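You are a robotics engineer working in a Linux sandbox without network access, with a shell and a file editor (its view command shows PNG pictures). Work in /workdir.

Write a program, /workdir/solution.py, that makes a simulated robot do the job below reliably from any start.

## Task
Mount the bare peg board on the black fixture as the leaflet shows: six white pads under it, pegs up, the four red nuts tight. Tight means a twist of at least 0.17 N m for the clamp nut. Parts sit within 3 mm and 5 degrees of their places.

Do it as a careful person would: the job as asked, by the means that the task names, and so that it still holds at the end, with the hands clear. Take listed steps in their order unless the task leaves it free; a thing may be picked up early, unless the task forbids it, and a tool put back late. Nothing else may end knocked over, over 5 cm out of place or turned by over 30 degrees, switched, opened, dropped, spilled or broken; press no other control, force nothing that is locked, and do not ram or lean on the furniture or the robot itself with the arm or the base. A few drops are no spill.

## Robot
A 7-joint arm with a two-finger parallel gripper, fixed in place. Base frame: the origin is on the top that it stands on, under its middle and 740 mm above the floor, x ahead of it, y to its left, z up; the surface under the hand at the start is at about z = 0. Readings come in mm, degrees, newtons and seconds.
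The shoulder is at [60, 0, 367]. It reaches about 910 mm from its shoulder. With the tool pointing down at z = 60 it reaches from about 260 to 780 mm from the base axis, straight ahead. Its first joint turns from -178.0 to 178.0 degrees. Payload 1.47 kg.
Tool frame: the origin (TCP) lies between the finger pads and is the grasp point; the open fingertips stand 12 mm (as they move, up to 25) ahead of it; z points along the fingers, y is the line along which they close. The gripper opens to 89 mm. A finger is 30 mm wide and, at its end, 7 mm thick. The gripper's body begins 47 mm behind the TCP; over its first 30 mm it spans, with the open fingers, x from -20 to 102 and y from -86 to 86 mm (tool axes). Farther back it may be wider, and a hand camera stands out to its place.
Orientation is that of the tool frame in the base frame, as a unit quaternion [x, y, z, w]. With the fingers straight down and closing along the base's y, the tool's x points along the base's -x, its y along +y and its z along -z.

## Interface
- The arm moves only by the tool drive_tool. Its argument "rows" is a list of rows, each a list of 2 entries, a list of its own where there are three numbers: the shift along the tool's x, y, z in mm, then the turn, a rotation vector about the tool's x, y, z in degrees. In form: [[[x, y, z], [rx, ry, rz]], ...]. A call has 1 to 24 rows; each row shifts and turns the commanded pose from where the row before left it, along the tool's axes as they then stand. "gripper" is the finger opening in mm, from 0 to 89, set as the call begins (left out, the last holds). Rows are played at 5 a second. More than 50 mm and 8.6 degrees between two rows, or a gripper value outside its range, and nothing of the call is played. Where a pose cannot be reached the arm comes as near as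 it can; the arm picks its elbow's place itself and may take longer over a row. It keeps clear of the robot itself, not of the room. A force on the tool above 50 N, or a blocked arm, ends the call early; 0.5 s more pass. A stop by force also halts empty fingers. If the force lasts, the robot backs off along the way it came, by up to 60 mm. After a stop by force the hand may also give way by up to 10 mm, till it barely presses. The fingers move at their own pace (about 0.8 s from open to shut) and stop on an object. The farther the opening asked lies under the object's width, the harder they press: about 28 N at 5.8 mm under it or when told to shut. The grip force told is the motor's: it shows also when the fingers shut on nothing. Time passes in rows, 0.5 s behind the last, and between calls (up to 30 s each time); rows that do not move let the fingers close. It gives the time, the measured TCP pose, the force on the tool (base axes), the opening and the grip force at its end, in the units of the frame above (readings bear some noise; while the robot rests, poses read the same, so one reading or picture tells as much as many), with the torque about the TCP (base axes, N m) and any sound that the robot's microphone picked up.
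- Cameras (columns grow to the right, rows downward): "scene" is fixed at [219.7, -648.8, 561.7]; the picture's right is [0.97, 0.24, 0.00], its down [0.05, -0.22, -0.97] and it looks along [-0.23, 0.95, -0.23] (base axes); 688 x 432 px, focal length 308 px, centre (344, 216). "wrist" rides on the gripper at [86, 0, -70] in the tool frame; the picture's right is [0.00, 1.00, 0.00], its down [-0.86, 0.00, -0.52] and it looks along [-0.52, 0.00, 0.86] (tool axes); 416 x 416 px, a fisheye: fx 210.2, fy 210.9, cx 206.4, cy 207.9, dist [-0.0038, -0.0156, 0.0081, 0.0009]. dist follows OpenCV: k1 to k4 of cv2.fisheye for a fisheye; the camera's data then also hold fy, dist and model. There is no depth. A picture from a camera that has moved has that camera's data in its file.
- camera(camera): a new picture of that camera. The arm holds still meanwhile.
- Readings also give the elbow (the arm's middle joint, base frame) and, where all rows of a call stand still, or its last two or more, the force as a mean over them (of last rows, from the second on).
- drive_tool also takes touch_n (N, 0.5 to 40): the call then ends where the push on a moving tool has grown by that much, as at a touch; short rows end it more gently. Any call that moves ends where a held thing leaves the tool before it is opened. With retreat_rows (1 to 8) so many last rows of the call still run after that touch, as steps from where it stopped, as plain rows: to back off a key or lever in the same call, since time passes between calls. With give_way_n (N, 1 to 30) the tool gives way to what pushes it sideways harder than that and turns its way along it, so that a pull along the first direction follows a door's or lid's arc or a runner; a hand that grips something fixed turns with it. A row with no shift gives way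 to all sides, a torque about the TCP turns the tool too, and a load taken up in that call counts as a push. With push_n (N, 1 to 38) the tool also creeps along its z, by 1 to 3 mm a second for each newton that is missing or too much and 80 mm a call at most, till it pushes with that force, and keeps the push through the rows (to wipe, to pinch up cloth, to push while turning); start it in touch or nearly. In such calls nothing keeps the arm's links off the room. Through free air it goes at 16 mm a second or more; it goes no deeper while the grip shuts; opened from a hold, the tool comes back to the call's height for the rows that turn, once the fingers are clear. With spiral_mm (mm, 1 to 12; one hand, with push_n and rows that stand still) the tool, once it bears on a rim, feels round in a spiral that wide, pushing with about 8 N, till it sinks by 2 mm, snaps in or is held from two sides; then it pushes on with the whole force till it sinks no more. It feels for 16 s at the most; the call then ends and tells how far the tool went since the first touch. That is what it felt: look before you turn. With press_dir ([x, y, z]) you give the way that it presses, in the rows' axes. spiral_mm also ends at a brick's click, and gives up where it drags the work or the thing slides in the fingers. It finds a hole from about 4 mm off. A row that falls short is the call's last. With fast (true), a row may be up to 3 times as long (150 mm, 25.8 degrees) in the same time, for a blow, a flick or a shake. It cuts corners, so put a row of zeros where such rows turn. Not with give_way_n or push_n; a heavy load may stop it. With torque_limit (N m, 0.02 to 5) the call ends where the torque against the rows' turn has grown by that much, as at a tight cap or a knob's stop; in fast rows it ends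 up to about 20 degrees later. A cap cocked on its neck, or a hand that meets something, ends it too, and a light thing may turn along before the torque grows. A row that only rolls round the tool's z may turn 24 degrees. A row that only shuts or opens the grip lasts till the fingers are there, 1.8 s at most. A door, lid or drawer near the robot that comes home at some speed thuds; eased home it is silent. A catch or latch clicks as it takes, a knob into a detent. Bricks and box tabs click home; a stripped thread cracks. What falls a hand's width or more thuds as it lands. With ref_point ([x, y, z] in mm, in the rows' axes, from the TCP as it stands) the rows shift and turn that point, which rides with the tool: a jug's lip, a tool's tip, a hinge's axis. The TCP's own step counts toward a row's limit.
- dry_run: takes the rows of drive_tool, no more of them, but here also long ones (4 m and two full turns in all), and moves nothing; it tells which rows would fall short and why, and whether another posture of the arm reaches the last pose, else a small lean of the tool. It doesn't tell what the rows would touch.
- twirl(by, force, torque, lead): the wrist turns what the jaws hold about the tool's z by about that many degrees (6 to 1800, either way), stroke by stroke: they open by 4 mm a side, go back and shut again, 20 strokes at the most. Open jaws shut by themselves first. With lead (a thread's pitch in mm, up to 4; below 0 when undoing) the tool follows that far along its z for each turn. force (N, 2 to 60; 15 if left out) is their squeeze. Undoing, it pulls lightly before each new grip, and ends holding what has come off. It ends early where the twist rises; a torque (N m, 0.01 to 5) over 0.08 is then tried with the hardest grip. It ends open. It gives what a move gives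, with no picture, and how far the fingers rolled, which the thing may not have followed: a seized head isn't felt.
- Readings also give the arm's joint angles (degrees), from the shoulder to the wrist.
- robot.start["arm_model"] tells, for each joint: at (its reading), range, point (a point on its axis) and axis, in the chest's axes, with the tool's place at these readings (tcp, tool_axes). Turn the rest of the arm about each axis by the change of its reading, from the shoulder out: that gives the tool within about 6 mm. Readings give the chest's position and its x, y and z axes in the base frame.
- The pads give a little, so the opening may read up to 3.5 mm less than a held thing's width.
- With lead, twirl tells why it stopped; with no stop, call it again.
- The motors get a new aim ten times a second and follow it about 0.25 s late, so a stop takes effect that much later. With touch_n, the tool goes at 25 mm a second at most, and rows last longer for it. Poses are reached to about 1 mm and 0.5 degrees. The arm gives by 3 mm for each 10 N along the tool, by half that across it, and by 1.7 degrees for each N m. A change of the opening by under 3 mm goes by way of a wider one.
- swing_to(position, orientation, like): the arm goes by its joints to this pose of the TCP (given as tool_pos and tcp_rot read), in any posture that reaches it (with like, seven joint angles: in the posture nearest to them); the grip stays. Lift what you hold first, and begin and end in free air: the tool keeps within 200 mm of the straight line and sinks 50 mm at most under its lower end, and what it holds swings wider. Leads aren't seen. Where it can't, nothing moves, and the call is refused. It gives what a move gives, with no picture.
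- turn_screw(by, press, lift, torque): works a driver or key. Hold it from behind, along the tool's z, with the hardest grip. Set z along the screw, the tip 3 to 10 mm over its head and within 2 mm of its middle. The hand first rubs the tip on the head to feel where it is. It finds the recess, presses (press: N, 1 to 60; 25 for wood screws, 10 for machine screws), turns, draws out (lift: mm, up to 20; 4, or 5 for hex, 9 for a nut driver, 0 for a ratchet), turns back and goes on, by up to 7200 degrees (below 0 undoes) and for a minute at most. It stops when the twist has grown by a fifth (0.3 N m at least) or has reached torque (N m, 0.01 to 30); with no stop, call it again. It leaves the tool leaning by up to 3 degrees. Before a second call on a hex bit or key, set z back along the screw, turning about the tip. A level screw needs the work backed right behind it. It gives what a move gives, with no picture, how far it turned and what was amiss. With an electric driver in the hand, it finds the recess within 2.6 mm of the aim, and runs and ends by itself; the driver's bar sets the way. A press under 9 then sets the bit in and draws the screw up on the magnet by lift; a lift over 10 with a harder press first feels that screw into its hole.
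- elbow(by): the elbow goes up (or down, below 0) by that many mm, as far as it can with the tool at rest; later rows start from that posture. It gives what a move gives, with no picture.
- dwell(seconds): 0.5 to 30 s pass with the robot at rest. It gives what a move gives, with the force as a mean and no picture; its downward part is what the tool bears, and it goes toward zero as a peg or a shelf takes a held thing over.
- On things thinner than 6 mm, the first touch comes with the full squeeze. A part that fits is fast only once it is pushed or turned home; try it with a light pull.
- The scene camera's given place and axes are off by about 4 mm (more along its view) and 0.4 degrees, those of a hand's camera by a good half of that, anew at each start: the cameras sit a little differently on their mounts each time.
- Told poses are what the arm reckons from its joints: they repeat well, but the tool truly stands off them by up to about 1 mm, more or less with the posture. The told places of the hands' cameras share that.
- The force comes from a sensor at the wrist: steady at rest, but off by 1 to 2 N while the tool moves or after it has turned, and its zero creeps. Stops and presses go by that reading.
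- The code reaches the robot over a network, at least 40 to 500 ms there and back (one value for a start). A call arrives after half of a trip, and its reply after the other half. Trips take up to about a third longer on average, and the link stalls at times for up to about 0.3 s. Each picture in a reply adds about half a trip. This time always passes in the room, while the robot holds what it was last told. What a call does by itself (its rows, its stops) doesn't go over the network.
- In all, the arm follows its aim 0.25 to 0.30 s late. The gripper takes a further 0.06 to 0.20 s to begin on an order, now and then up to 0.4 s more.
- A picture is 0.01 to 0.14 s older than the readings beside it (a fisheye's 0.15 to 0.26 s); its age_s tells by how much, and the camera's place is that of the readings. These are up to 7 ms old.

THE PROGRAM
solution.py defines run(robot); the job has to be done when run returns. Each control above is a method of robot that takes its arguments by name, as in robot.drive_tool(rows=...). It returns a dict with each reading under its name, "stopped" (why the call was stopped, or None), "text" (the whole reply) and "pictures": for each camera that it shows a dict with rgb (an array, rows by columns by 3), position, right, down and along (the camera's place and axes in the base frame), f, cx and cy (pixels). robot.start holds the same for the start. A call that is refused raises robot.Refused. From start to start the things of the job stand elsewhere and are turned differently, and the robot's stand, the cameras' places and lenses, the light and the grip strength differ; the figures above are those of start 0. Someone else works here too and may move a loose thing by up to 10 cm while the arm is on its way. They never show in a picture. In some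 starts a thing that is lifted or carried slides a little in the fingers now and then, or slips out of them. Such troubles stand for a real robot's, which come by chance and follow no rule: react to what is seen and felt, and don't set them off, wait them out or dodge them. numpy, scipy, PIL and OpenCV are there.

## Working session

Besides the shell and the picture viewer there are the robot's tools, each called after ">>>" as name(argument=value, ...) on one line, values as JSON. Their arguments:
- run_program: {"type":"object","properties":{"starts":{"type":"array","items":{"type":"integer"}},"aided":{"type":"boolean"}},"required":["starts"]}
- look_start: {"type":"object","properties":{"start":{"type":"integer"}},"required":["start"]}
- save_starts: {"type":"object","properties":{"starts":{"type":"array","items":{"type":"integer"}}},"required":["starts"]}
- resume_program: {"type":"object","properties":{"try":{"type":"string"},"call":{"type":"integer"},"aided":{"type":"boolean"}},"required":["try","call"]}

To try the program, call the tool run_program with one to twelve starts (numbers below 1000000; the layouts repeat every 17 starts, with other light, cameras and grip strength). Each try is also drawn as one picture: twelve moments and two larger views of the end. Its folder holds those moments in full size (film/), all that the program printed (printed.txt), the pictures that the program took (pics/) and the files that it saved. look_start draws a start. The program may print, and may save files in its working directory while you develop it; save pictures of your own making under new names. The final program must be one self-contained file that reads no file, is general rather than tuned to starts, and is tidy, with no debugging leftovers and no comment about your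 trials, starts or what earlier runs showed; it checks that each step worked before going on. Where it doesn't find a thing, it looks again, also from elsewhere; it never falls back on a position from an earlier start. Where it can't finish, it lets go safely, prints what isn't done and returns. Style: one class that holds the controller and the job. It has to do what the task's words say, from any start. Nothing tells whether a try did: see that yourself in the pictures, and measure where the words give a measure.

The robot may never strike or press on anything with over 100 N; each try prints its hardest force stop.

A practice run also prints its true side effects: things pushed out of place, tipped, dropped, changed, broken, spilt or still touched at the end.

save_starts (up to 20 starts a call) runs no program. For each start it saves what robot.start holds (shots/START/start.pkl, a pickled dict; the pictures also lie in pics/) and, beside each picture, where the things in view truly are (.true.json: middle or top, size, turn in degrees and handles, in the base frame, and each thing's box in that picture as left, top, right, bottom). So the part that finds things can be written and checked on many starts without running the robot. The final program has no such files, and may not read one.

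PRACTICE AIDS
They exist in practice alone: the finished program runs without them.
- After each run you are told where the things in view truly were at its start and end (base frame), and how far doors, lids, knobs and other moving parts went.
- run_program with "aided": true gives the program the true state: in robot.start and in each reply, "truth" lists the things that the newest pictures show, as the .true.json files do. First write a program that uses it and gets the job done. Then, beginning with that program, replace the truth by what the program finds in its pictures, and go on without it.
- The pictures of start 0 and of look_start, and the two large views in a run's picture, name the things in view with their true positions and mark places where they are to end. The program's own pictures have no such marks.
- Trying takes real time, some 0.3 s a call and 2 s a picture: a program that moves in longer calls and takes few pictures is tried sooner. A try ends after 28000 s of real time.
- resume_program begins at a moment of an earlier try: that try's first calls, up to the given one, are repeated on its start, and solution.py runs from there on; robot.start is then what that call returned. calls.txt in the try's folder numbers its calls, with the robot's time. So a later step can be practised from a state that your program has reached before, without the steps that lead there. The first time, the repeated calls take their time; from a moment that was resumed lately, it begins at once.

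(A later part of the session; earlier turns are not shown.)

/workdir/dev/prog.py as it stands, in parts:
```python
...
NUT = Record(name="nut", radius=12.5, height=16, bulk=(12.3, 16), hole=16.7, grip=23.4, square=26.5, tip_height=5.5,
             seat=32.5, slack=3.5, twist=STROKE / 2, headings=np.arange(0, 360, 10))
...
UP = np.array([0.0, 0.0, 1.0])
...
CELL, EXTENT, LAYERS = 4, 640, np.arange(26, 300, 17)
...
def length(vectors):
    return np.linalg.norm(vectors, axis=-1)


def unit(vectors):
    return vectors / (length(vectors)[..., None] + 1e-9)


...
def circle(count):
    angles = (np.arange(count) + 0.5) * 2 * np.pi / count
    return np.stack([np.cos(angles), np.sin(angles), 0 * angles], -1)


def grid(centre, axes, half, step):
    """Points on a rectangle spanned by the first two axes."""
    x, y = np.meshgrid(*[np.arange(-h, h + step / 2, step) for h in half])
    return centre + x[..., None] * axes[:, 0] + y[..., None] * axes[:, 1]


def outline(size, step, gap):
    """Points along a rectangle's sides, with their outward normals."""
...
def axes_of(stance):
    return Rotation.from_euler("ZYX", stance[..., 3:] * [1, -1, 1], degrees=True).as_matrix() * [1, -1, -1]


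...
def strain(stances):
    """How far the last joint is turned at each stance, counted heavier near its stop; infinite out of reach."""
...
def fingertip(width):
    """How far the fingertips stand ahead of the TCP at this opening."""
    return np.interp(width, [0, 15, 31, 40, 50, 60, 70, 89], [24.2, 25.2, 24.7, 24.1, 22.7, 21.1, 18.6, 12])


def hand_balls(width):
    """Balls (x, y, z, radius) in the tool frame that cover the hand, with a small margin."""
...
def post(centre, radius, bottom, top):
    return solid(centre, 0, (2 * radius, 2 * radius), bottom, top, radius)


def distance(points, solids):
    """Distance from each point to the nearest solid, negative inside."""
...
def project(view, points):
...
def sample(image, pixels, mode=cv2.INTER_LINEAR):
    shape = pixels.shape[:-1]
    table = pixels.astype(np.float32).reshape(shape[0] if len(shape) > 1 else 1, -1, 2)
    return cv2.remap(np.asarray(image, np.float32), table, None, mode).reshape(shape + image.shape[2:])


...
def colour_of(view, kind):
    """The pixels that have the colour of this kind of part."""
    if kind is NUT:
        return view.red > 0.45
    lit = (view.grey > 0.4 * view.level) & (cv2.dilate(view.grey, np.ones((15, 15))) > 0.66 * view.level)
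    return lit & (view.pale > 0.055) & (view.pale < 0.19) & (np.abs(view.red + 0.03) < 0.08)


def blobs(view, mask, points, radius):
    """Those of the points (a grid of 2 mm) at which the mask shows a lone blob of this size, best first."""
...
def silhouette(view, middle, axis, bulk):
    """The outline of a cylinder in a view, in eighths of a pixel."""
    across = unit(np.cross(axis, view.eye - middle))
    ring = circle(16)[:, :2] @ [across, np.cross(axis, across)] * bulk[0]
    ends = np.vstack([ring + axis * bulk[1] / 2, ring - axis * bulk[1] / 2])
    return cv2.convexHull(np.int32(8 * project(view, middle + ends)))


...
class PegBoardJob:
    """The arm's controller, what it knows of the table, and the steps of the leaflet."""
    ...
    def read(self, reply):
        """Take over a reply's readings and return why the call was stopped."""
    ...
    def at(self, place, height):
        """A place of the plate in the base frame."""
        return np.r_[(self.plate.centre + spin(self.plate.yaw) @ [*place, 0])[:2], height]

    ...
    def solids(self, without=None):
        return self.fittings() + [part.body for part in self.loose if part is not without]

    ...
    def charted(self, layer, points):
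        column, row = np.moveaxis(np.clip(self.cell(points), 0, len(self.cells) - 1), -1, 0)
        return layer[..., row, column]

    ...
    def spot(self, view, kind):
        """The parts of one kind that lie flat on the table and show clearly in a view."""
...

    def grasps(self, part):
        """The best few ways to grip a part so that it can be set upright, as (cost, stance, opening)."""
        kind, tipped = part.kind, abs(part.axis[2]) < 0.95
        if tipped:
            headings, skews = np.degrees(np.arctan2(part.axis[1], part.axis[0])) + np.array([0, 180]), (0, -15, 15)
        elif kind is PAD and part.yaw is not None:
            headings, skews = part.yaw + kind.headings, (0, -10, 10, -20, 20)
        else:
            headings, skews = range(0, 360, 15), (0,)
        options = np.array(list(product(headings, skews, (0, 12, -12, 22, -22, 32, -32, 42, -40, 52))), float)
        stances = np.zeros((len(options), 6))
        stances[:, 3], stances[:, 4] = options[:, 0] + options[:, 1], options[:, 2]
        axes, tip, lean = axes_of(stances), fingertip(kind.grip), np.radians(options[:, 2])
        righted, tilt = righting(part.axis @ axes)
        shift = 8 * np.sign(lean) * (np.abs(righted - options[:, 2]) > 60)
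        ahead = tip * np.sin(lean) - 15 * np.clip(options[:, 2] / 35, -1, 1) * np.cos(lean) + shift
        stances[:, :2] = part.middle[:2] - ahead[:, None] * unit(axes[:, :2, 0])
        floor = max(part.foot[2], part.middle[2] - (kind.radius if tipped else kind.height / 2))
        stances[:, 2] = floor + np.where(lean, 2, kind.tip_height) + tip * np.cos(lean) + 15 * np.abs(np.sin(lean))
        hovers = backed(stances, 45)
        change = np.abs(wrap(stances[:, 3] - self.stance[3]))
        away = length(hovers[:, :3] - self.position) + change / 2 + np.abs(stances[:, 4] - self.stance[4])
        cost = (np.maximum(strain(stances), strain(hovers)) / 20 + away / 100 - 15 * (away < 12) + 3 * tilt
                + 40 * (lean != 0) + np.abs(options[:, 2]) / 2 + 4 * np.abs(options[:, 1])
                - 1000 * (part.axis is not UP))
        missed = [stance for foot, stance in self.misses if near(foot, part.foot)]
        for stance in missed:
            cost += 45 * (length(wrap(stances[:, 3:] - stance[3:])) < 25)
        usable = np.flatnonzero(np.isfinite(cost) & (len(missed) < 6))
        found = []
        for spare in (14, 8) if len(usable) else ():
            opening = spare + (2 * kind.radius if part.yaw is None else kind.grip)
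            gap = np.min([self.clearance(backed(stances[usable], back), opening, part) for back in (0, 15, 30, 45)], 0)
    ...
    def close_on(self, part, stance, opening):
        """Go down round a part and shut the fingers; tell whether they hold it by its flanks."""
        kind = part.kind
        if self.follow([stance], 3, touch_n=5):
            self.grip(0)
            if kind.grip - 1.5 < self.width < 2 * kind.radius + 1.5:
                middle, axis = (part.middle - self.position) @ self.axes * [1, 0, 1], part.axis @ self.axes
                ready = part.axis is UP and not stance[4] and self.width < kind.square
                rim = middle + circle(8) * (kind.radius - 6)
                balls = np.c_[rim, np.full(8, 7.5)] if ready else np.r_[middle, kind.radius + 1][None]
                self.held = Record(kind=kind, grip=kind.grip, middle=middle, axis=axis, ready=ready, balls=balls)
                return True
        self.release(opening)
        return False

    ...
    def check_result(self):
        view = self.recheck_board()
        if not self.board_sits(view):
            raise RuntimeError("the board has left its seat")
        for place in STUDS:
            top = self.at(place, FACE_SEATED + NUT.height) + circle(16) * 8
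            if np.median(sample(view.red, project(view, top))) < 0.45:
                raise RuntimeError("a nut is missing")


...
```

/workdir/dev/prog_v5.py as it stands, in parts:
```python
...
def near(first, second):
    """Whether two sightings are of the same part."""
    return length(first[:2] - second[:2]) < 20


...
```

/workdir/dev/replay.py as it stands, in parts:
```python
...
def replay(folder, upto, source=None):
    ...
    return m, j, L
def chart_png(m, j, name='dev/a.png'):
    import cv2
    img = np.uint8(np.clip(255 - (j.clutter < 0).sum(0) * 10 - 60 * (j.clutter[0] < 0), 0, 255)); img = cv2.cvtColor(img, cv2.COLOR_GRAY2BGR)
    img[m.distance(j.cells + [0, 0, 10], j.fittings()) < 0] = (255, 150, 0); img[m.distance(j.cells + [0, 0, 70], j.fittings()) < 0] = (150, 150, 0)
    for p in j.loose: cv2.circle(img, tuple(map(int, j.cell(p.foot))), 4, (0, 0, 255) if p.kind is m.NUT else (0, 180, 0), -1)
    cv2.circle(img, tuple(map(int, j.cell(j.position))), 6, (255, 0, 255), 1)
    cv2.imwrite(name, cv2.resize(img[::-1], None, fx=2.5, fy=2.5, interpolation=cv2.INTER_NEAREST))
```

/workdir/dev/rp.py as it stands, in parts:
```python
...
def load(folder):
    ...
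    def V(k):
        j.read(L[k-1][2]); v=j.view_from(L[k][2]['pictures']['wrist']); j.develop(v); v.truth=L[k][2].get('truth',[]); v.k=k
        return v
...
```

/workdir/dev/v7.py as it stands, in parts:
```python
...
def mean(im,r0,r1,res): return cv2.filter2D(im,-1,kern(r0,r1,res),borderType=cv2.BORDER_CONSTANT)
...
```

View /workdir/runs/028_start1/film.png

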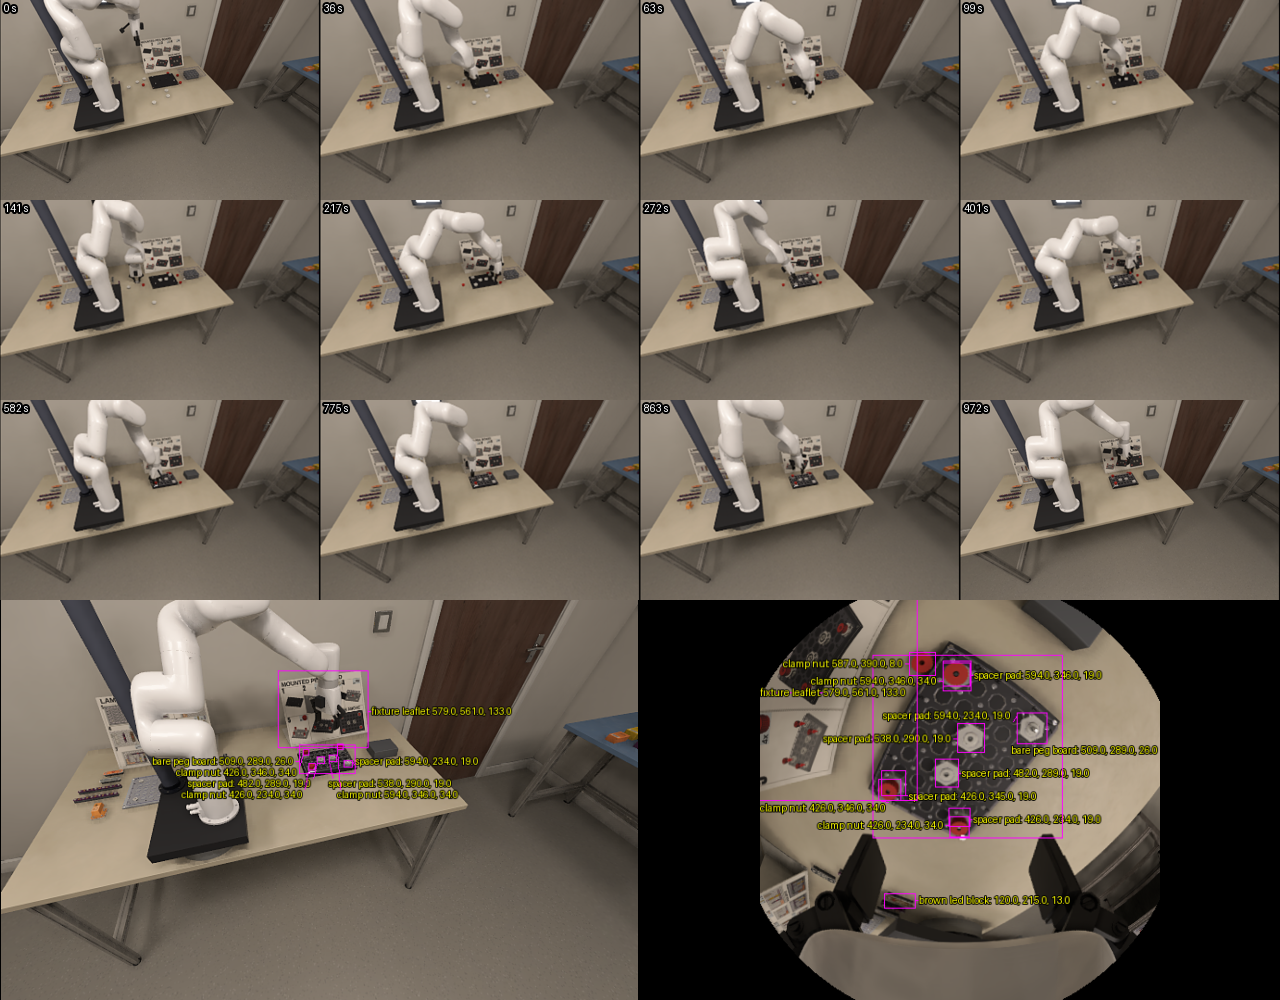

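```bash
cd /workdir; grep -n "search nut" -A3 runs/028_start1/printed.txt | head -5 | cut -c1-120; cat > dev/r3.py <<'E'
import sys; sys.path.insert(0,'dev')
from replay import *
m,j,L=replay('runs/028_start1',int(sys.argv[1])); globals().update({k:v for k,v in m.__dict__.items() if not k.startswith('__')})
self=j
chart_png(m,j)
for p in j.loose: print(p.kind.name,p.foot,p.range)
part=[p for p in j.loose if p.foot[0]<100][0]
px=project(part.view,part.middle); print(px, part.view.eye)
img=np.uint8(part.view.rgb[...,::-1]).copy(); cv2.circle(img,tuple(map(int,px)),14,(255,0,255),1)
a=cv2.imread('dev/a.png'); cv2.imwrite('dev/a.png',np.hstack([a,cv2.resize(img,(a.shape[0],a.shape[0]),interpolation=cv2.INTER_CUBIC)]))
part=[p for p in j.loose if p.foot[0]>500][0]
for heading in (90,270):
  for lean in (0,12,-12,22,-22):
    for off in (0,4,7,10):
        st=np.array([part.foot[0],part.foot[1]+off,0,heading,lean,0.]); l=np.radians(lean); tip=fingertip(NUT.grip)
        ax=axes_of(st); st[:2]-=tip*np.sin(l)*unit(ax[:2,0]); st[2]=(2 if lean else 5.5)+tip*np.cos(l)+15*abs(np.sin(l))
        out=[]
        for op in (37.4,31.4):
            balls=hand_balls(op); pts=st[:3]+balls[:,:3]@ax.T
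            d=distance(pts,j.solids(part))-balls[:,3]; h=pts[:,2]
            cl=np.hypot(np.maximum(j.charted(j.clutter,pts),0),np.maximum(h-LAYERS[:,None],0)).min(0)-balls[:,3]
            out+= [round(d.min(),1), balls[d.argmin()], round(cl.min(),1), balls[cl.argmin()]]
        print(heading,lean,off,round(float(strain(st))),*out[:4],'|',out[4],out[6])
E
python dev/r3.py 330
```

```text
360:>search nut
361-    #315 drive 8 {'gripper': 89} t=791.0 p=[690.8, 297.0, 161.3] w=88.7 g=0.1 F=[0.2, 0.3, -0.5] j=[30, 50, -4, 73, 
362-    #317 camera
363-<look view n(588,388) n(63,208)
nut [587.5 388.    0. ] 194.90787227547935
nut [ 62.8 208.3   0. ] 267.2797572365388
[190.  298.9] [248.8 272.6 197.5]
90 0 0 54 -5.0 [-14.  -24.7  23.3   2.5] -0.7 [ 88.   0. -76.  26.] | -5.0 -0.7
90 0 4 53 -1.0 [-14.  -24.7  23.3   2.5] -4.1 [ 88.   0. -76.  26.] | -1.0 -4.1
90 0 7 53 2.0 [-14.  -24.7  23.3   2.5] -7.3 [ 88.   0. -76.  26.] | 2.0 -7.3
90 0 10 53 5.0 [-14.  -24.7  23.3   2.5] -10.0 [ 88.   0. -76.  26.] | 5.0 -10.0
90 12 0 71 -5.0 [-14.  -24.7  23.3   2.5] 27.9 [ 88.   0. -76.  26.] | -4.9 27.9
90 12 4 70 -1.9 [-14.   19.7  14.3   2.5] 24.6 [ 88.   0. -76.  26.] | -2.3 24.6
90 12 7 70 0.2 [-14.  -24.7  14.3   2.5] 21.3 [ 88.   0. -76.  26.] | 0.2 21.3
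90 12 10 70 3.2 [-14.  -24.7  14.3   2.5] 17.5 [ 88.   0. -76.  26.] | 3.2 17.5
90 -12 0 45 -4.3 [-14.  -24.7  23.3   2.5] -24.0 [ 88.   0. -76.  26.] | -4.4 -24.0
90 -12 4 45 -0.3 [-14.  -24.7  23.3   2.5] -26.0 [ 88.   0. -76.  26.] | -0.4 -26.0
90 -12 7 45 2.7 [-14.  -24.7  23.3   2.5] -26.0 [ 88.   0. -76.  26.] | 2.6 -26.0
90 -12 10 45 5.7 [-14.  -24.7  23.3   2.5] -26.0 [ 88.   0. -76.  26.] | 5.6 -26.0
90 22 0 92 -5.0 [-14.   19.7   4.3   2.5] 51.3 [ 88.   0. -76.  26.] | -4.8 51.3
90 22 4 91 -4.0 [ -7.  -26.7  -7.7  10. ] 47.7 [ 88.   0. -76.  26.] | -4.3 47.7
90 22 7 90 -2.4 [ -7.  -26.7  -7.7  10. ] 43.9 [ 88.   0. -76.  26.] | -2.5 43.9
90 22 10 90 -0.1 [ -7.  -26.7  -7.7  10. ] 40.2 [ 88.   0. -76.  26.] | -0.2 40.2Traceback (most recent call last):
  File "/workdir/dev/r3.py", line 23, in <module>
    print(heading,lean,off,round(float(strain(st))),*out[:4],'|',out[4],out[6])
                           ~~~~~^^^^^^^^^^^^^^^^^^^
OverflowError: cannot convert float infinity to integer
```

View /workdir/dev/a.png

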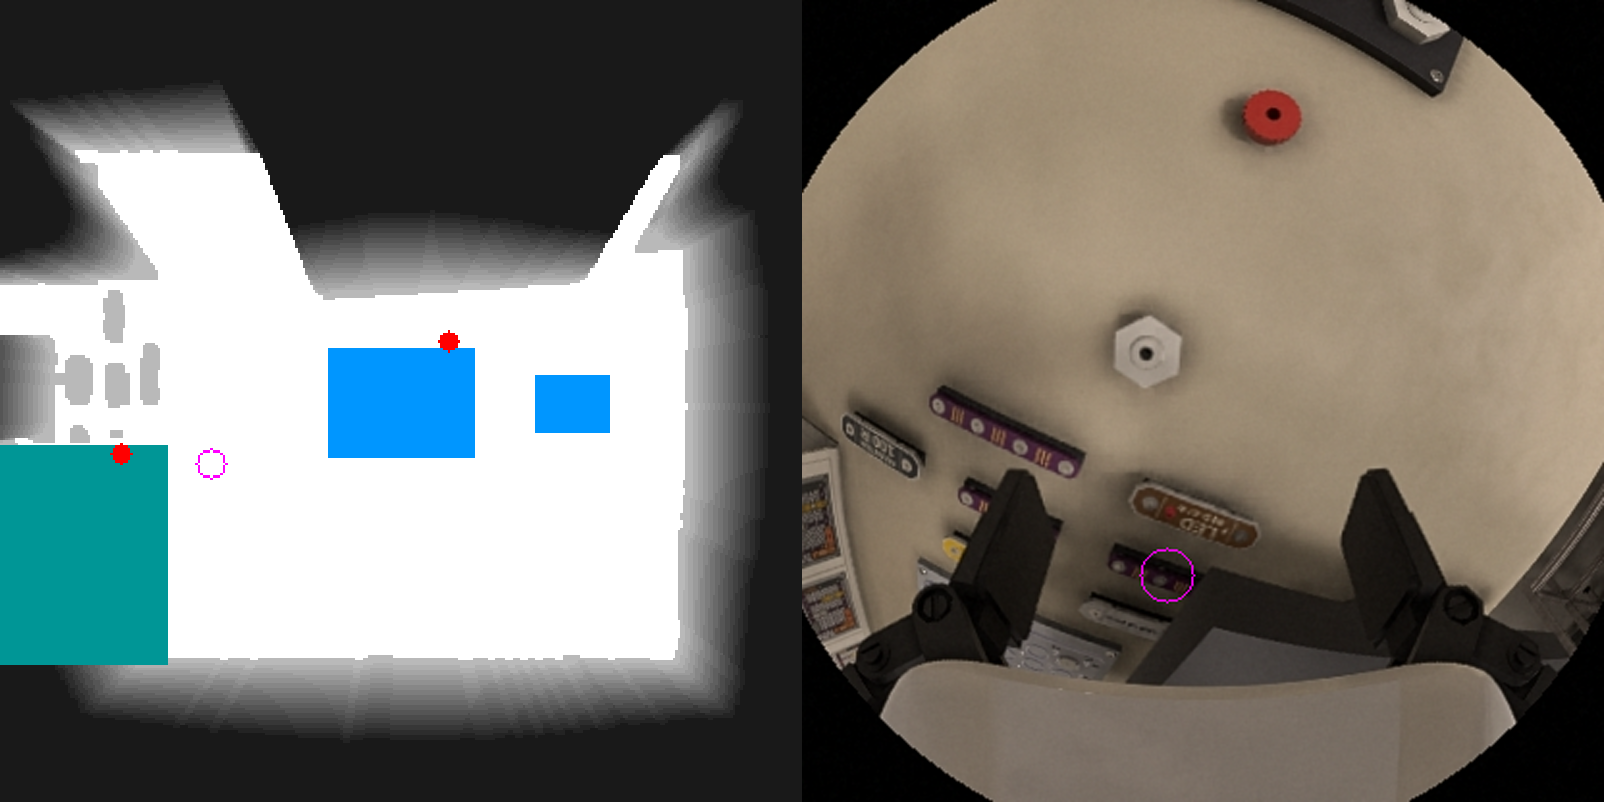

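```bash
cd /workdir; cat dev/rp.py; cat dev/f1.py; cat dev/t_reach.py | head -40; ls runs/*/log.pkl | wc -l
```

```text
"""Rebuild views from a logged try."""
import sys,pickle,glob,os,re; sys.path.insert(0,'dev')
import numpy as np, cv2
from prog import *
np.set_printoptions(precision=2,suppress=True,linewidth=200)
def load(folder):
    L=pickle.load(open(f'{folder}/log.pkl','rb')); j=PegBoardJob(Record(start=L[0][2]))
    txt=open(f'{folder}/printed.txt').read()
    m=re.findall(r'<fit_plate plate \[(.*?)\] (\S+) mount \[(.*?)\] \[(.*?)\]',txt)[2]
    f=lambda s: np.array(s.split(),float)
    j.mount=np.r_[f(m[2]),f(m[3])/10]; j.plate=Record(centre=f(m[0]),yaw=float(m[1]),mount=j.mount)
    b=[t for t in L[0][2].get('truth',[]) if 'bare' in t['name']]
    c=j.plate.centre+spin(j.plate.yaw)@[275,0,0] if not b else np.array(b[0]['centre'])
    j.board=Record(centre=np.r_[c[:2],47.],axes=spin(j.plate.yaw)); j.block=solid(c,j.plate.yaw,np.add(BLOCK,2),0,45)
    j.cells=grid(j.plate.centre*[1,1,0],np.eye(3),(EXTENT,EXTENT),CELL)
    cams=[k for k,e in enumerate(L) if e[0]=='camera' and 'wrist' in e[2]['pictures']]
    def V(k):
        j.read(L[k-1][2]); v=j.view_from(L[k][2]['pictures']['wrist']); j.develop(v); v.truth=L[k][2].get('truth',[]); v.k=k
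        return v
    V(cams[0])
    return j,L,cams,V
exec(open('dev/rp.py').read())
import prog
src=open('dev/prog.py').read().replace("range=span, view=view,","range=span, view=view, stats=(alone,clarity,contrast,np.percentile(sample(view.grey, project(view, face + circle(24) * 11)), 25)/np.median(sample(view.grey,pixels)[shown])),")
import types; m=types.ModuleType('m'); exec(src,m.__dict__)
R=[];tiles=[]
for f in sorted(glob.glob('runs/*/log.pkl')):
    f=os.path.dirname(f)
    try: j,L,cams,V=load(f)
    except Exception as x: print(f,x); continue
    for k in cams[:110]:
        v=V(k)
        if not v.truth: continue
        for p in m.PegBoardJob.spot(j,v,m.PAD):
            d=min([length(np.array(t['centre'][:2])-p.foot[:2]) for t in v.truth if 'pad' in t['name']] or [999])
            R.append((d<6,p.stats,p.range,f[5:],k,p.foot))
            if d>=6:
                print(R[-1],d); tiles.append(cv2.resize(cv2.getRectSubPix(v.rgb,(80,80),tuple(project(v,p.foot+10*UP))),None,fx=3,fy=3))
pickle.dump(R,open('dev/f1.pkl','wb'))
cv2.imwrite('dev/a.png',np.uint8(np.hstack(tiles[:8]))[...,::-1])

def run(robot):
    j = PegBoardJob(robot)
    j.swing_over(np.array([410., 0, 0]))
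    j.follow([np.array([400., 0, 150, 0, 0, 0])], 42)
    for z in (30, 60, 80, 120, 200, 300):
        for lean in (0, 10, 25, -20):
            out = []
            for heading in (0, 60, 120):
                lo, hi = 100, 330
                for _ in range(5):
                    r = (lo + hi) / 2
                    goal = np.array([60 + r, 0, z, heading, lean, 0])
                    st = between(j.command, goal, 20)
                    picks = np.linspace(len(st) - 1, 0, min(8, len(st))).astype(int)[::-1]
                    o = robot.dry_run(rows=j.rows(st[picks]))
                    if 'would fall short' in o: lo = r; why = str(o['would fall short'])[:60]
                    else: hi = r
                rs = np.arange(100, 400.)
                S = np.array([[60 + r, 0, z, heading, lean, 0] for r in rs])
                out.append(f'h{heading}: real {hi:.0f} model {rs[np.isfinite(strain(S))][0]:.0f}')
            print('z', z, 'lean', lean, out, why)
28
```

```bash
cd /workdir; cat > dev/f2.py <<'E'
exec(open('dev/rp.py').read())
from multiprocessing import Pool
def one(f):
    R=[]
    try: j,L,cams,V=load(f)
    except Exception as x: return R
    for k in cams[:110]:
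        v=V(k)
        if not v.truth: continue
        for p in j.spot(v,NUT):
            d=min([length(np.array(t['centre'][:2])-p.foot[:2]) for t in v.truth if 'nut' in t['name']] or [999])
            px=project(v,p.foot+16*UP+circle(24)*8)
            red,pale,grey=(sample(a,px) for a in (v.red,v.pale,v.grey/v.level))
            R.append((d,np.percentile(red,20),np.median(red),np.median(pale),np.median(grey),p.range,f[5:],k,p.foot,cv2.resize(cv2.getRectSubPix(v.rgb,(60,60),tuple(project(v,p.foot+10*UP))),None,fx=3,fy=3)))
    return R
fs=[os.path.dirname(f) for f in sorted(glob.glob('runs/*/log.pkl'))]
R=sum(Pool(2).map(one,fs),[])
pickle.dump(R,open('dev/f2.pkl','wb'))
A=np.array([r[:6] for r in R]); t=A[:,0]<6
print(t.sum(),(~t).sum()); print(np.percentile(A[t],[0,1,5,50,95,99,100],axis=0))
for r in R:
    if r[0]>=6: print(np.array(r[:6]),*r[6:9])
tiles=[r[-1] for r in R if r[0]>=6]
if tiles: cv2.imwrite('dev/a.png',np.uint8(np.hstack(tiles[:8]))[...,::-1])
E
nproc; time python dev/f2.py
```

```text
2
966 1
[[  0.04   0.33   0.45  -0.63   0.3  115.54]
 [  0.12   0.46   0.47  -0.62   0.38 127.73]
 [  0.26   0.51   0.54  -0.59   0.42 135.48]
 [  1.     0.94   0.97  -0.46   0.57 218.26]
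 [  2.18   1.12   1.13  -0.17   0.89 304.7 ]
 [  2.7    1.14   1.16  -0.13   1.   426.13]
 [  3.23   1.17   1.19  -0.12   1.12 429.9 ]]
[267.52   0.03   0.1   -0.01   0.26 267.02] 028_start1 134 [ 63.05 208.8    0.  ]
real	0m49.604s
user	1m26.742s
sys	0m3.599s
```

```bash
cd /workdir; python - <<'E'
import pickle,numpy as np,cv2
np.set_printoptions(precision=2,suppress=True,linewidth=200)
R=pickle.load(open('dev/f2.pkl','rb'))
for f in sorted({r[6] for r in R}):
    A=np.array([r[:6] for r in R if r[6]==f and r[0]<6]); print(f,len(A),np.percentile(A[:,2],[0,10,50,100]),np.percentile(A[:,3],[0,50,100]),np.percentile(A[:,4],[0,50,100]))
low=sorted([r for r in R if r[0]<6],key=lambda r:r[2])[:48:3]
for r in low: print(np.array(r[:6]),*r[6:9])
T=[r[-1] for r in low]
cv2.imwrite('dev/a.png',np.uint8(np.vstack([np.hstack(T[:8]),np.hstack(T[8:])]))[...,::-1])
E
```

```text
014_start15 46 [0.51 0.59 0.93 1.12] [-0.59 -0.43 -0.16] [0.39 0.63 0.96]
015_start1 41 [0.57 0.67 1.04 1.15] [-0.61 -0.51 -0.19] [0.45 0.57 0.96]
015_start15 32 [0.52 0.61 0.77 1.12] [-0.59 -0.31 -0.16] [0.39 0.64 0.97]
016_start2 19 [0.55 0.9  1.   1.17] [-0.61 -0.48 -0.18] [0.44 0.57 0.93]
016_start6 30 [0.48 0.55 1.   1.15] [-0.58 -0.47 -0.13] [0.45 0.59 0.98]
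017_start2 23 [0.47 0.76 1.04 1.16] [-0.62 -0.47 -0.13] [0.44 0.56 1.11]
017_start3 42 [0.46 0.51 0.97 1.18] [-0.61 -0.45 -0.13] [0.42 0.62 1.05]
018_start10 36 [0.47 0.8  1.03 1.17] [-0.61 -0.51 -0.13] [0.39 0.55 1.  ]
018_start13 10 [0.69 0.89 1.08 1.18] [-0.62 -0.54 -0.29] [0.43 0.57 0.69]
018_start16 47 [0.53 0.62 0.92 1.16] [-0.6  -0.41 -0.16] [0.43 0.64 0.98]
018_start2 21 [0.47 0.81 1.03 1.16] [-0.61 -0.48 -0.13] [0.41 0.56 1.12]
018_start7 38 [0.49 0.55 0.88 1.12] [-0.58 -0.39 -0.14] [0.39 0.66 1.11]
020_start13 11 [0.77 0.92 1.12 1.16] [-0.63 -0.58 -0.29] [0.3  0.49 0.68]
020_start17 71 [0.49 0.58 0.75 1.13] [-0.59 -0.31 -0.16] [0.37 0.71 0.99]
020_start21 30 [0.54 0.58 0.9  1.11] [-0.56 -0.41 -0.17] [0.44 0.58 0.88]
020_start22 38 [0.46 0.8  0.98 1.14] [-0.61 -0.5  -0.14] [0.47 0.55 0.94]
020_start25 29 [0.47 0.53 0.89 1.11] [-0.57 -0.39 -0.13] [0.32 0.65 0.89]
020_start26 45 [0.67 0.86 1.01 1.13] [-0.58 -0.48 -0.23] [0.4  0.54 0.81]
025_start13 16 [0.77 0.84 1.06 1.17] [-0.63 -0.54 -0.3 ] [0.31 0.52 0.74]
025_start17 36 [0.5  0.57 0.87 1.11] [-0.56 -0.38 -0.16] [0.39 0.56 0.89]
025_start2 24 [0.53 0.82 0.98 1.17] [-0.62 -0.46 -0.16] [0.44 0.54 0.95]
025_start6 57 [0.45 0.54 1.02 1.14] [-0.58 -0.51 -0.12] [0.39 0.55 1.1 ]
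028_start1 38 [0.58 0.77 1.04 1.13] [-0.59 -0.51 -0.19] [0.44 0.57 0.97]
028_start11 34 [0.74 0.78 1.05 1.19] [-0.63 -0.53 -0.29] [0.4  0.51 0.73]
028_start12 50 [0.46 0.73 0.99 1.17] [-0.6  -0.47 -0.12] [0.41 0.54 1.07]
028_start14 44 [0.48 0.66 0.95 1.15] [-0.6  -0.43 -0.13] [0.37 0.55 0.98]
028_start15 42 [0.51 0.59 0.85 1.12] [-0.59 -0.36 -0.15] [0.39 0.66 0.96]
028_start30 16 [0.63 0.8  1.   1.11] [-0.59 -0.5  -0.23] [0.36 0.56 0.89]
[  0.94   0.44   0.45  -0.12   1.1  166.55] 025_start6 145 [ 559.44 -221.24    0.  ]
[  0.93   0.46   0.46  -0.13   0.87 146.42] 017_start3 232 [337.33 174.65   0.  ]
[  0.22   0.45   0.47  -0.14   1.05 163.91] 017_start3 93 [543.78 278.02   0.  ]
[  0.99   0.47   0.47  -0.14   1.11 241.53] 017_start2 115 [591.92 130.63   0.  ]
[  1.19   0.46   0.48  -0.13   0.98 266.83] 016_start6 66 [ 558.82 -222.09    0.  ]
[  1.33   0.48   0.49  -0.14   1.11 192.35] 018_start7 90 [707.82 203.32   0.  ]
[  0.95   0.49   0.5   -0.14   0.96 262.04] 025_start6 38 [ 370.49 -253.2     0.  ]
[  0.57   0.48   0.51  -0.16   0.92 162.43] 017_start3 85 [337.6  174.42   0.  ]
[  1.61   0.5    0.51  -0.16   0.96 218.33] 028_start15 22 [423.44 134.27   0.  ]
[  0.16   0.51   0.51  -0.18   0.99 321.27] 020_start17 415 [575.06  46.15   0.  ]
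[  0.79   0.5    0.52  -0.16   0.86 270.19] 017_start3 124 [337.64 174.71   0.  ]
[  0.41   0.51   0.52  -0.18   0.83 236.95] 020_start17 521 [575.09  45.61   0.  ]
[  1.45   0.49   0.53  -0.16   0.95 155.03] 025_start2 284 [ 91.42 302.29   0.  ]
[  1.01   0.52   0.53  -0.17   0.92 246.51] 018_start7 22 [481.68  96.95   0.  ]
[  0.85   0.53   0.54  -0.16   0.88 259.25] 025_start6 251 [ 370.57 -254.74    0.  ]
[  0.92   0.53   0.54  -0.17   0.89 243.4 ] 025_start6 237 [ 370.31 -254.61    0.  ]
```

View /workdir/dev/a.png

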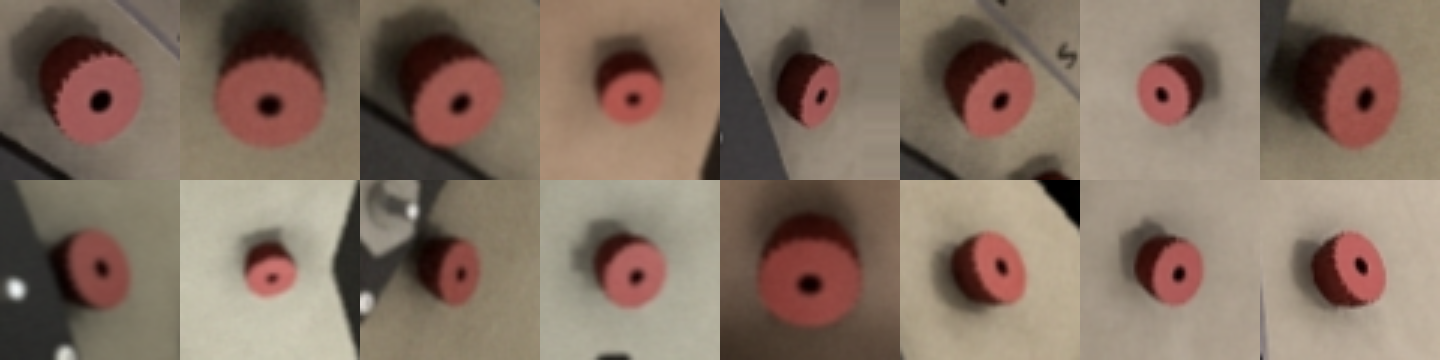

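```bash
cd /workdir; cat > dev/f3.py <<'E'
exec(open('dev/rp.py').read())
from multiprocessing import Pool
def one(f):
    N,O=[],[]
    try: j,L,cams,V=load(f)
    except Exception as x: return N,O
    for k in cams[:70]:
        v=V(k)
        if not v.truth: continue
        nut=np.zeros(v.grey.shape,np.uint8); wide=nut.copy(); other=nut.copy()
        for t in v.truth:
            c=np.array(t['centre'],float)
            if length(c-v.eye)>350 or ((c-v.eye)@v.axes[:,2])<30: continue
            if 'nut' in t['name'] and t['tilt']<2 and c[2]<9:
                cv2.fillConvexPoly(nut,silhouette(v,c,UP,(9,11)),1,shift=3)
            elif 'block' in t['name'] or 'bridge' in t['name']:
                cv2.fillConvexPoly(other,silhouette(v,c,UP,(45,25)),1,shift=3)
        m=(nut>0)&(v.valid>0); N.append(np.c_[v.red[m],v.pale[m]][::5])
        m=(other>0)&(v.valid>0)&(nut==0); O.append(np.c_[v.red[m],v.pale[m]][::5])
    return N,O
fs=[os.path.dirname(f) for f in sorted(glob.glob('runs/*/log.pkl'))]
R=Pool(2).map(one,fs)
N,O=(np.vstack(sum([r[i] for r in R],[])) for i in (0,1))
img=np.zeros((500,500,3),np.uint8)
for A,c in ((N,2),(O,1)):
    H=np.histogram2d(A[:,1],A[:,0],bins=100,range=[[-1.2,0.8],[-0.4,1.6]])[0]
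    img[...,c]=cv2.resize(np.uint8(np.clip(np.log(H+1)*35,0,255)),(500,500),interpolation=cv2.INTER_NEAREST)
for r in (0,0.3,0.45,1.0): cv2.line(img,(int((r+.4)*250),0),(int((r+.4)*250),499),(255,100,0),1)
for p in (0,-.5): cv2.line(img,(0,int((p+1.2)*250)),(499,int((p+1.2)*250)),(255,100,0),1)
cv2.imwrite('dev/a.png',cv2.resize(img[::-1],None,fx=1.6,fy=1.6))
E
time python dev/f3.py
```

```text
real	0m19.456s
user	0m30.594s
sys	0m1.850s
```

View /workdir/dev/a.png

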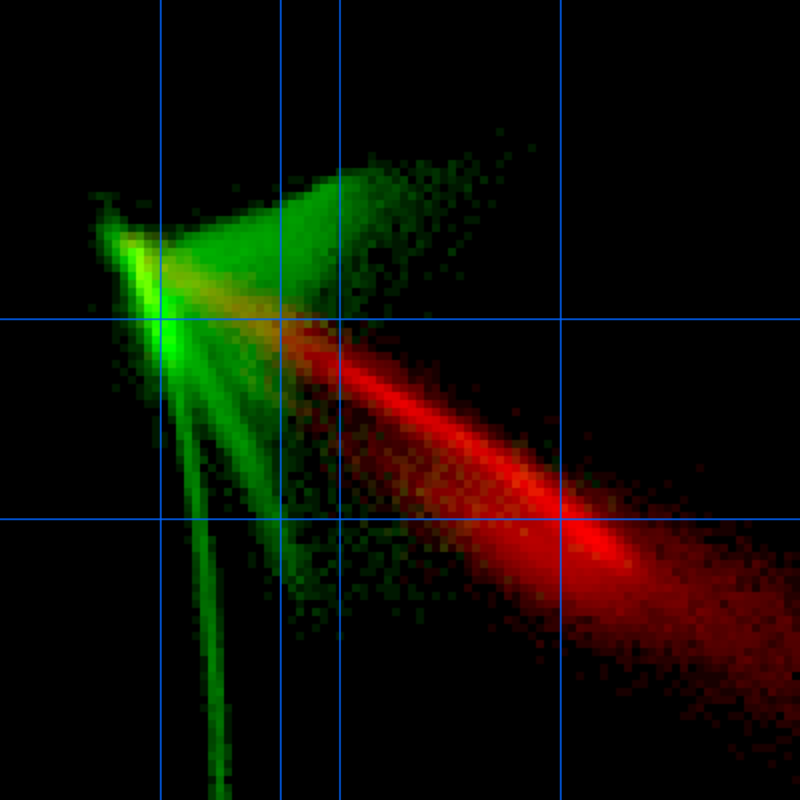

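```bash
cd /workdir; python - <<'E'
p='/workdir/dev/prog.py'; s=open(p).read()
def rep(a,b):
    global s
    assert s.count(a)==1,(s.count(a),a); s=s.replace(a,b)
rep('''        return view.red > 0.45
''','''        return (view.red > 0.33) & (view.pale < 0.02) & (view.pale > 0.1 - 1.1 * view.red)
''')
rep('''            if np.median(sample(view.red, project(view, top))) < 0.45:''','''            if sample(colour_of(view, NUT), project(view, top)).mean() < 0.5:''')
rep('''    def grasps(self, part):
        """The best few ways to grip a part so that it can be set upright, as (cost, stance, opening)."""
        kind, tipped''','''    def grasps(self, part):
        """The best few ways to grip a part, as (cost, stance, opening); off-centre only where it is hemmed in."""
        return self.grasps_at(part, (0,)) or self.grasps_at(part, (-9, -5, 5, 9))

    def grasps_at(self, part, offsets):
        """Ways to grip a part so that it can be set upright, with the fingers slid along it by one of the offsets."""
        kind, tipped''')
rep('''        options = np.array(list(product(headings, skews, (0, 12, -12, 22, -22, 32, -32, 42, -40, 52))), float)
''','''        leans = (0, 12, -12) if any(offsets) else (0, 12, -12, 22, -22, 32, -32, 42, -40, 52)
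        options = np.array([option for option in product(headings, skews, leans, offsets)
                            if option[2] * option[3] <= 60], float)
''')
rep('''        ahead = tip * np.sin(lean) - 15 * np.clip(options[:, 2] / 35, -1, 1) * np.cos(lean) + shift
''','''        ahead = tip * np.sin(lean) - 15 * np.clip(options[:, 2] / 35, -1, 1) * np.cos(lean) + shift - options[:, 3]
''')
rep('''                + 40 * (lean != 0) + np.abs(options[:, 2]) / 2 + 4 * np.abs(options[:, 1])
''','''                + 40 * options[:, 2:].any(1) + np.abs(options[:, 1:]) @ [4, 0.5, 1]
''')
rep('''                ready = part.axis is UP and not stance[4] and self.width < kind.square
''','''                ready = part.axis is UP and not stance[4] and abs(middle[0]) < 3 and self.width < kind.square
''')
open(p,'w').write(s)
E
cat > dev/f4.py <<'E'
exec(open('dev/rp.py').read())
from multiprocessing import Pool
import prog_v5, prog
def one(f):
    R=[]
    try: j,L,cams,V=load(f)
    except Exception as x: return R
    for k in cams[:110]:
        v=V(k)
        if not v.truth: continue
        row=[]
        for m in (prog_v5,prog):
            ps=m.PegBoardJob.spot(j,v,m.NUT)
            ds=[min([length(np.array(t['centre'][:2])-p.foot[:2]) for t in v.truth if 'nut' in t['name']] or [999]) for p in ps]
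            pts=grid(np.r_[v.eye[:2],10],np.eye(3),(200,200),2)
            bs=m.blobs(v,m.colour_of(v,m.NUT)*v.valid,pts,10.2)
            db=[min([length(np.array(t['centre'][:2])-b[:2]) for t in v.truth if 'nut' in t['name']] or [999]) for b in bs]
            row+=[sum(d<6 for d in ds),sum(d>=6 for d in ds),sum(d>=60 for d in db)]
        R.append(row)
        if row[3]<row[0] or row[4]: print(f,k,row)
    return R
fs=[os.path.dirname(f) for f in sorted(glob.glob('runs/*/log.pkl'))]
print(np.sum(sum(Pool(2).map(one,fs),[]),0))
E
time python dev/f4.py
```

```text
runs/018_start10 221 [np.int64(1), np.int64(0), np.int64(2), np.int64(1), np.int64(1), np.int64(2)]
[ 966    1 1654  969    1 1816]
real	1m29.658s
user	2m41.553s
sys	0m4.370s
```

```bash
cd /workdir; cat > dev/f5.py <<'E'
exec(open('dev/rp.py').read())
import prog_v5, prog
j,L,cams,V=load('runs/018_start10'); v=V(221)
img=np.uint8(v.rgb[...,::-1]).copy()
for p in j.spot(v,NUT):
    print(p.foot,p.range); cv2.circle(img,tuple(map(int,project(v,p.middle))),18,(255,0,255),1)
print([(t['name'],t['centre']) for t in v.truth if 'nut' in t['name']])
tiles=[]
for f in ('runs/028_start1','runs/028_start14','runs/025_start6','runs/028_start30'):
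    j,L,cams,V=load(f)
    n=0
    for k in cams[:110]:
        v=V(k)
        if not v.truth: continue
        pts=grid(np.r_[v.eye[:2],10],np.eye(3),(200,200),2)
        old=prog_v5.blobs(v,prog_v5.colour_of(v,prog_v5.NUT)*v.valid,pts,10.2)
        for b in blobs(v,colour_of(v,NUT)*v.valid,pts,10.2):
            if min([length(np.array(t['centre'][:2])-b[:2]) for t in v.truth if 'nut' in t['name']] or [999])>60 and not any(near(b,o) for o in old) and n<6:
                n+=1; print(f,k,b); tiles.append(cv2.resize(cv2.getRectSubPix(v.rgb,(69,69),tuple(project(v,b))),(208,208)))
tiles+= [tiles[0]*0]*16
T=np.uint8(np.vstack([np.hstack(tiles[4*i:4*i+4]) for i in range(4)]))[...,::-1]
cv2.imwrite('dev/a.png',np.hstack([cv2.resize(img,(832,832)),T]))
E
python dev/f5.py
```

```text
[472.15 141.84   0.  ] 242.38085585126137
[411.65 324.59   0.  ] 154.19767142434395
[('clamp nut', [692.0, 326.0, 8.0]), ('clamp nut', [793.0, 360.0, 8.0]), ('clamp nut', [476.0, 184.0, 34.0]), ('clamp nut', [411.0, 325.0, 8.0])]
runs/028_start1 124 [347.66 532.22  10.  ]
runs/028_start1 433 [420.75 550.42  10.  ]
runs/028_start1 437 [749.97 499.45  10.  ]
runs/028_start1 437 [751.97 499.45  10.  ]
runs/028_start1 437 [753.97 499.45  10.  ]
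runs/028_start1 437 [747.97 501.45  10.  ]
runs/028_start14 170 [678.88  22.47  10.  ]
runs/028_start14 170 [680.88  20.47  10.  ]
runs/028_start14 170 [680.88  22.47  10.  ]
runs/028_start14 170 [682.88  22.47  10.  ]
runs/028_start14 170 [684.88  22.47  10.  ]
runs/028_start14 170 [682.88  20.47  10.  ]
runs/025_start6 133 [542.28 164.03  10.  ]
runs/025_start6 201 [541.96 180.67  10.  ]
runs/025_start6 342 [638.74  12.97  10.  ]
runs/025_start6 342 [638.74  14.97  10.  ]
runs/025_start6 342 [640.74  14.97  10.  ]
runs/025_start6 342 [642.74  14.97  10.  ]
runs/028_start30 111 [ 493.33 -183.97   10.  ]
runs/028_start30 111 [ 491.33 -183.97   10.  ]
runs/028_start30 111 [ 497.33 -183.97   10.  ]
runs/028_start30 111 [ 489.33 -181.97   10.  ]
runs/028_start30 111 [ 491.33 -181.97   10.  ]
runs/028_start30 111 [ 495.33 -183.97   10.  ]
```

View /workdir/dev/a.png

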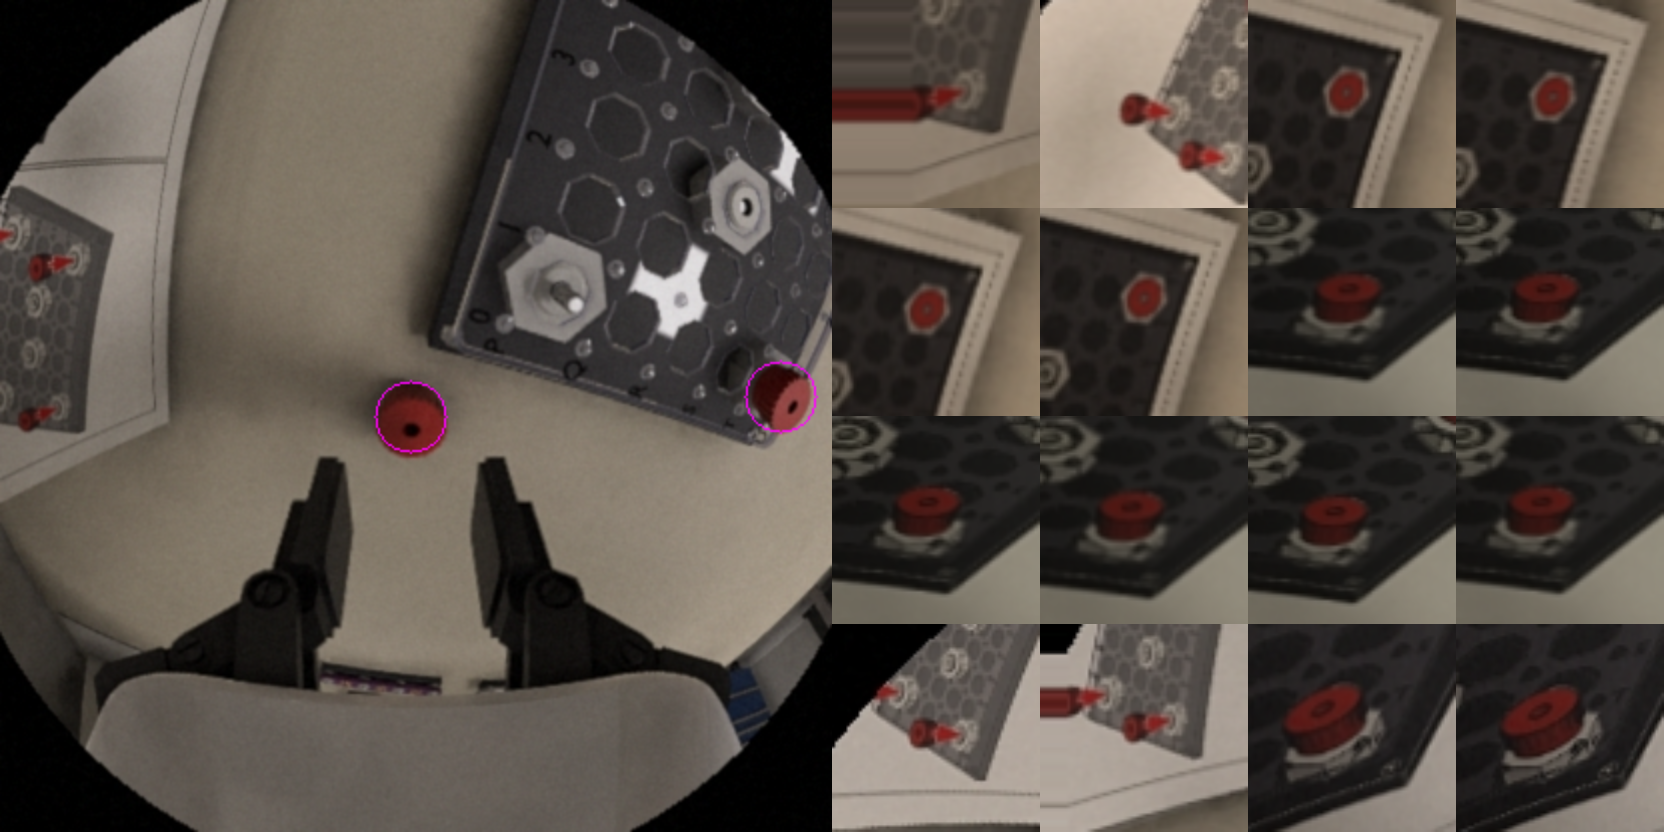

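```bash
cd /workdir; cat > dev/r4.py <<'E'
import sys,time; sys.path.insert(0,'dev')
from replay import *
from multiprocessing import Pool
def one(f):
    L=pickle.load(open(f+'/log.pkl','rb'))
    n=[k for k,e in enumerate(L) if e[0]=='twirl'][0]
    m,j,L=replay(f,n-1)
    import prog as P
    j.__class__=P.PegBoardJob; j.held=None; j.misses=[]
    out=f+'\n'
    for kind in (P.NUT,P.PAD):
        j.loose=[]; j.nuts=list(P.STUDS) if kind is P.NUT else []
        if kind is P.PAD: j.board=None
        for gap in (0,5,12):
            pts,nor=P.outline(P.PLATE,40,8); row=''
            for p,q in zip(pts,nor):
                foot=j.at((p+q*(gap+(12 if kind is P.NUT else 16.5)))[:2],0)
                part=P.Record(kind=kind,foot=foot,middle=foot+P.UP*kind.height/2,axis=P.UP,yaw=np.random.rand()*60 if kind is P.PAD else 0,body=P.post(foot,kind.radius,0,kind.height))
                g=j.grasps_at(part,(0,))
                row+=('.' if not g[0][1][4] else 'l') if g else 'o' if j.grasps(part) else 'X'
            out+=f'  {kind.name} gap {gap}: {row}\n'
    return out
for o in Pool(2).map(one,sys.argv[1:]): print(o,end='')
E
time python dev/r4.py runs/028_start1 runs/028_start11 runs/028_start12 runs/028_start14 runs/028_start15 runs/028_start30 runs/025_start6 runs/025_start17
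```

```text
runs/028_start1
  nut gap 0: .lll..ooooo.ooo..ooooo
  nut gap 5: ......................
  nut gap 12: ......................
  pad gap 0: .lll..lllll.lll..lllll
  pad gap 5: ......l.lll.l....l....
  pad gap 12: ......................
runs/028_start11
  nut gap 0: .lll..ooooo.lll..ooooo
  nut gap 5: ......................
  nut gap 12: ......................
  pad gap 0: .lll..lllll.lll..lllll
  pad gap 5: ..l...l...........l...
  pad gap 12: ......................
runs/028_start12
  nut gap 0: .lll..ooooo.ooo..ooooo
  nut gap 5: ......................
  nut gap 12: ......................
  pad gap 0: .lll..lllll.lll..lllll
  pad gap 5: ..l....l.l..lll....l.l
  pad gap 12: ......................
runs/028_start14
  nut gap 0: .lll..ooooo.lll..ooooo
  nut gap 5: ......................
  nut gap 12: ......................
  pad gap 0: .lll..lllll.lll..lllll
  pad gap 5: ..l....l.....ll......l
  pad gap 12: ......................
runs/028_start15
  nut gap 0: .lll..ooooo.lll..ooooo
  nut gap 5: ......................
  nut gap 12: ......................
  pad gap 0: .lll..lllll.lll..lllll
  pad gap 5: .l.l..l...........l...
  pad gap 12: ......................
runs/028_start30
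  nut gap 0: .ooo..ooooollll..ooooo
  nut gap 5: ..........ll..........
  nut gap 12: ..........ll..........
  pad gap 0: .lll..lllllllll..lllll
  pad gap 5: .l.l..l...ll......l...
  pad gap 12: ..........ll..........
runs/025_start6
  nut gap 0: .lll..ooooo.lll..ooooo
  nut gap 5: ......................
  nut gap 12: ......................
  pad gap 0: .lll..lllll.llll.lllll
  pad gap 5: .......l......l.....l.
  pad gap 12: ......................
runs/025_start17
  nut gap 0: .lll..ooooo.lll..ooooo
  nut gap 5: ......................
  nut gap 12: ......................
  pad gap 0: .lll..lllll.lll..lllll
  pad gap 5: .........l........l...
  pad gap 12: ......................
real	3m29.950s
user	6m54.034s
sys	0m1.466s
```

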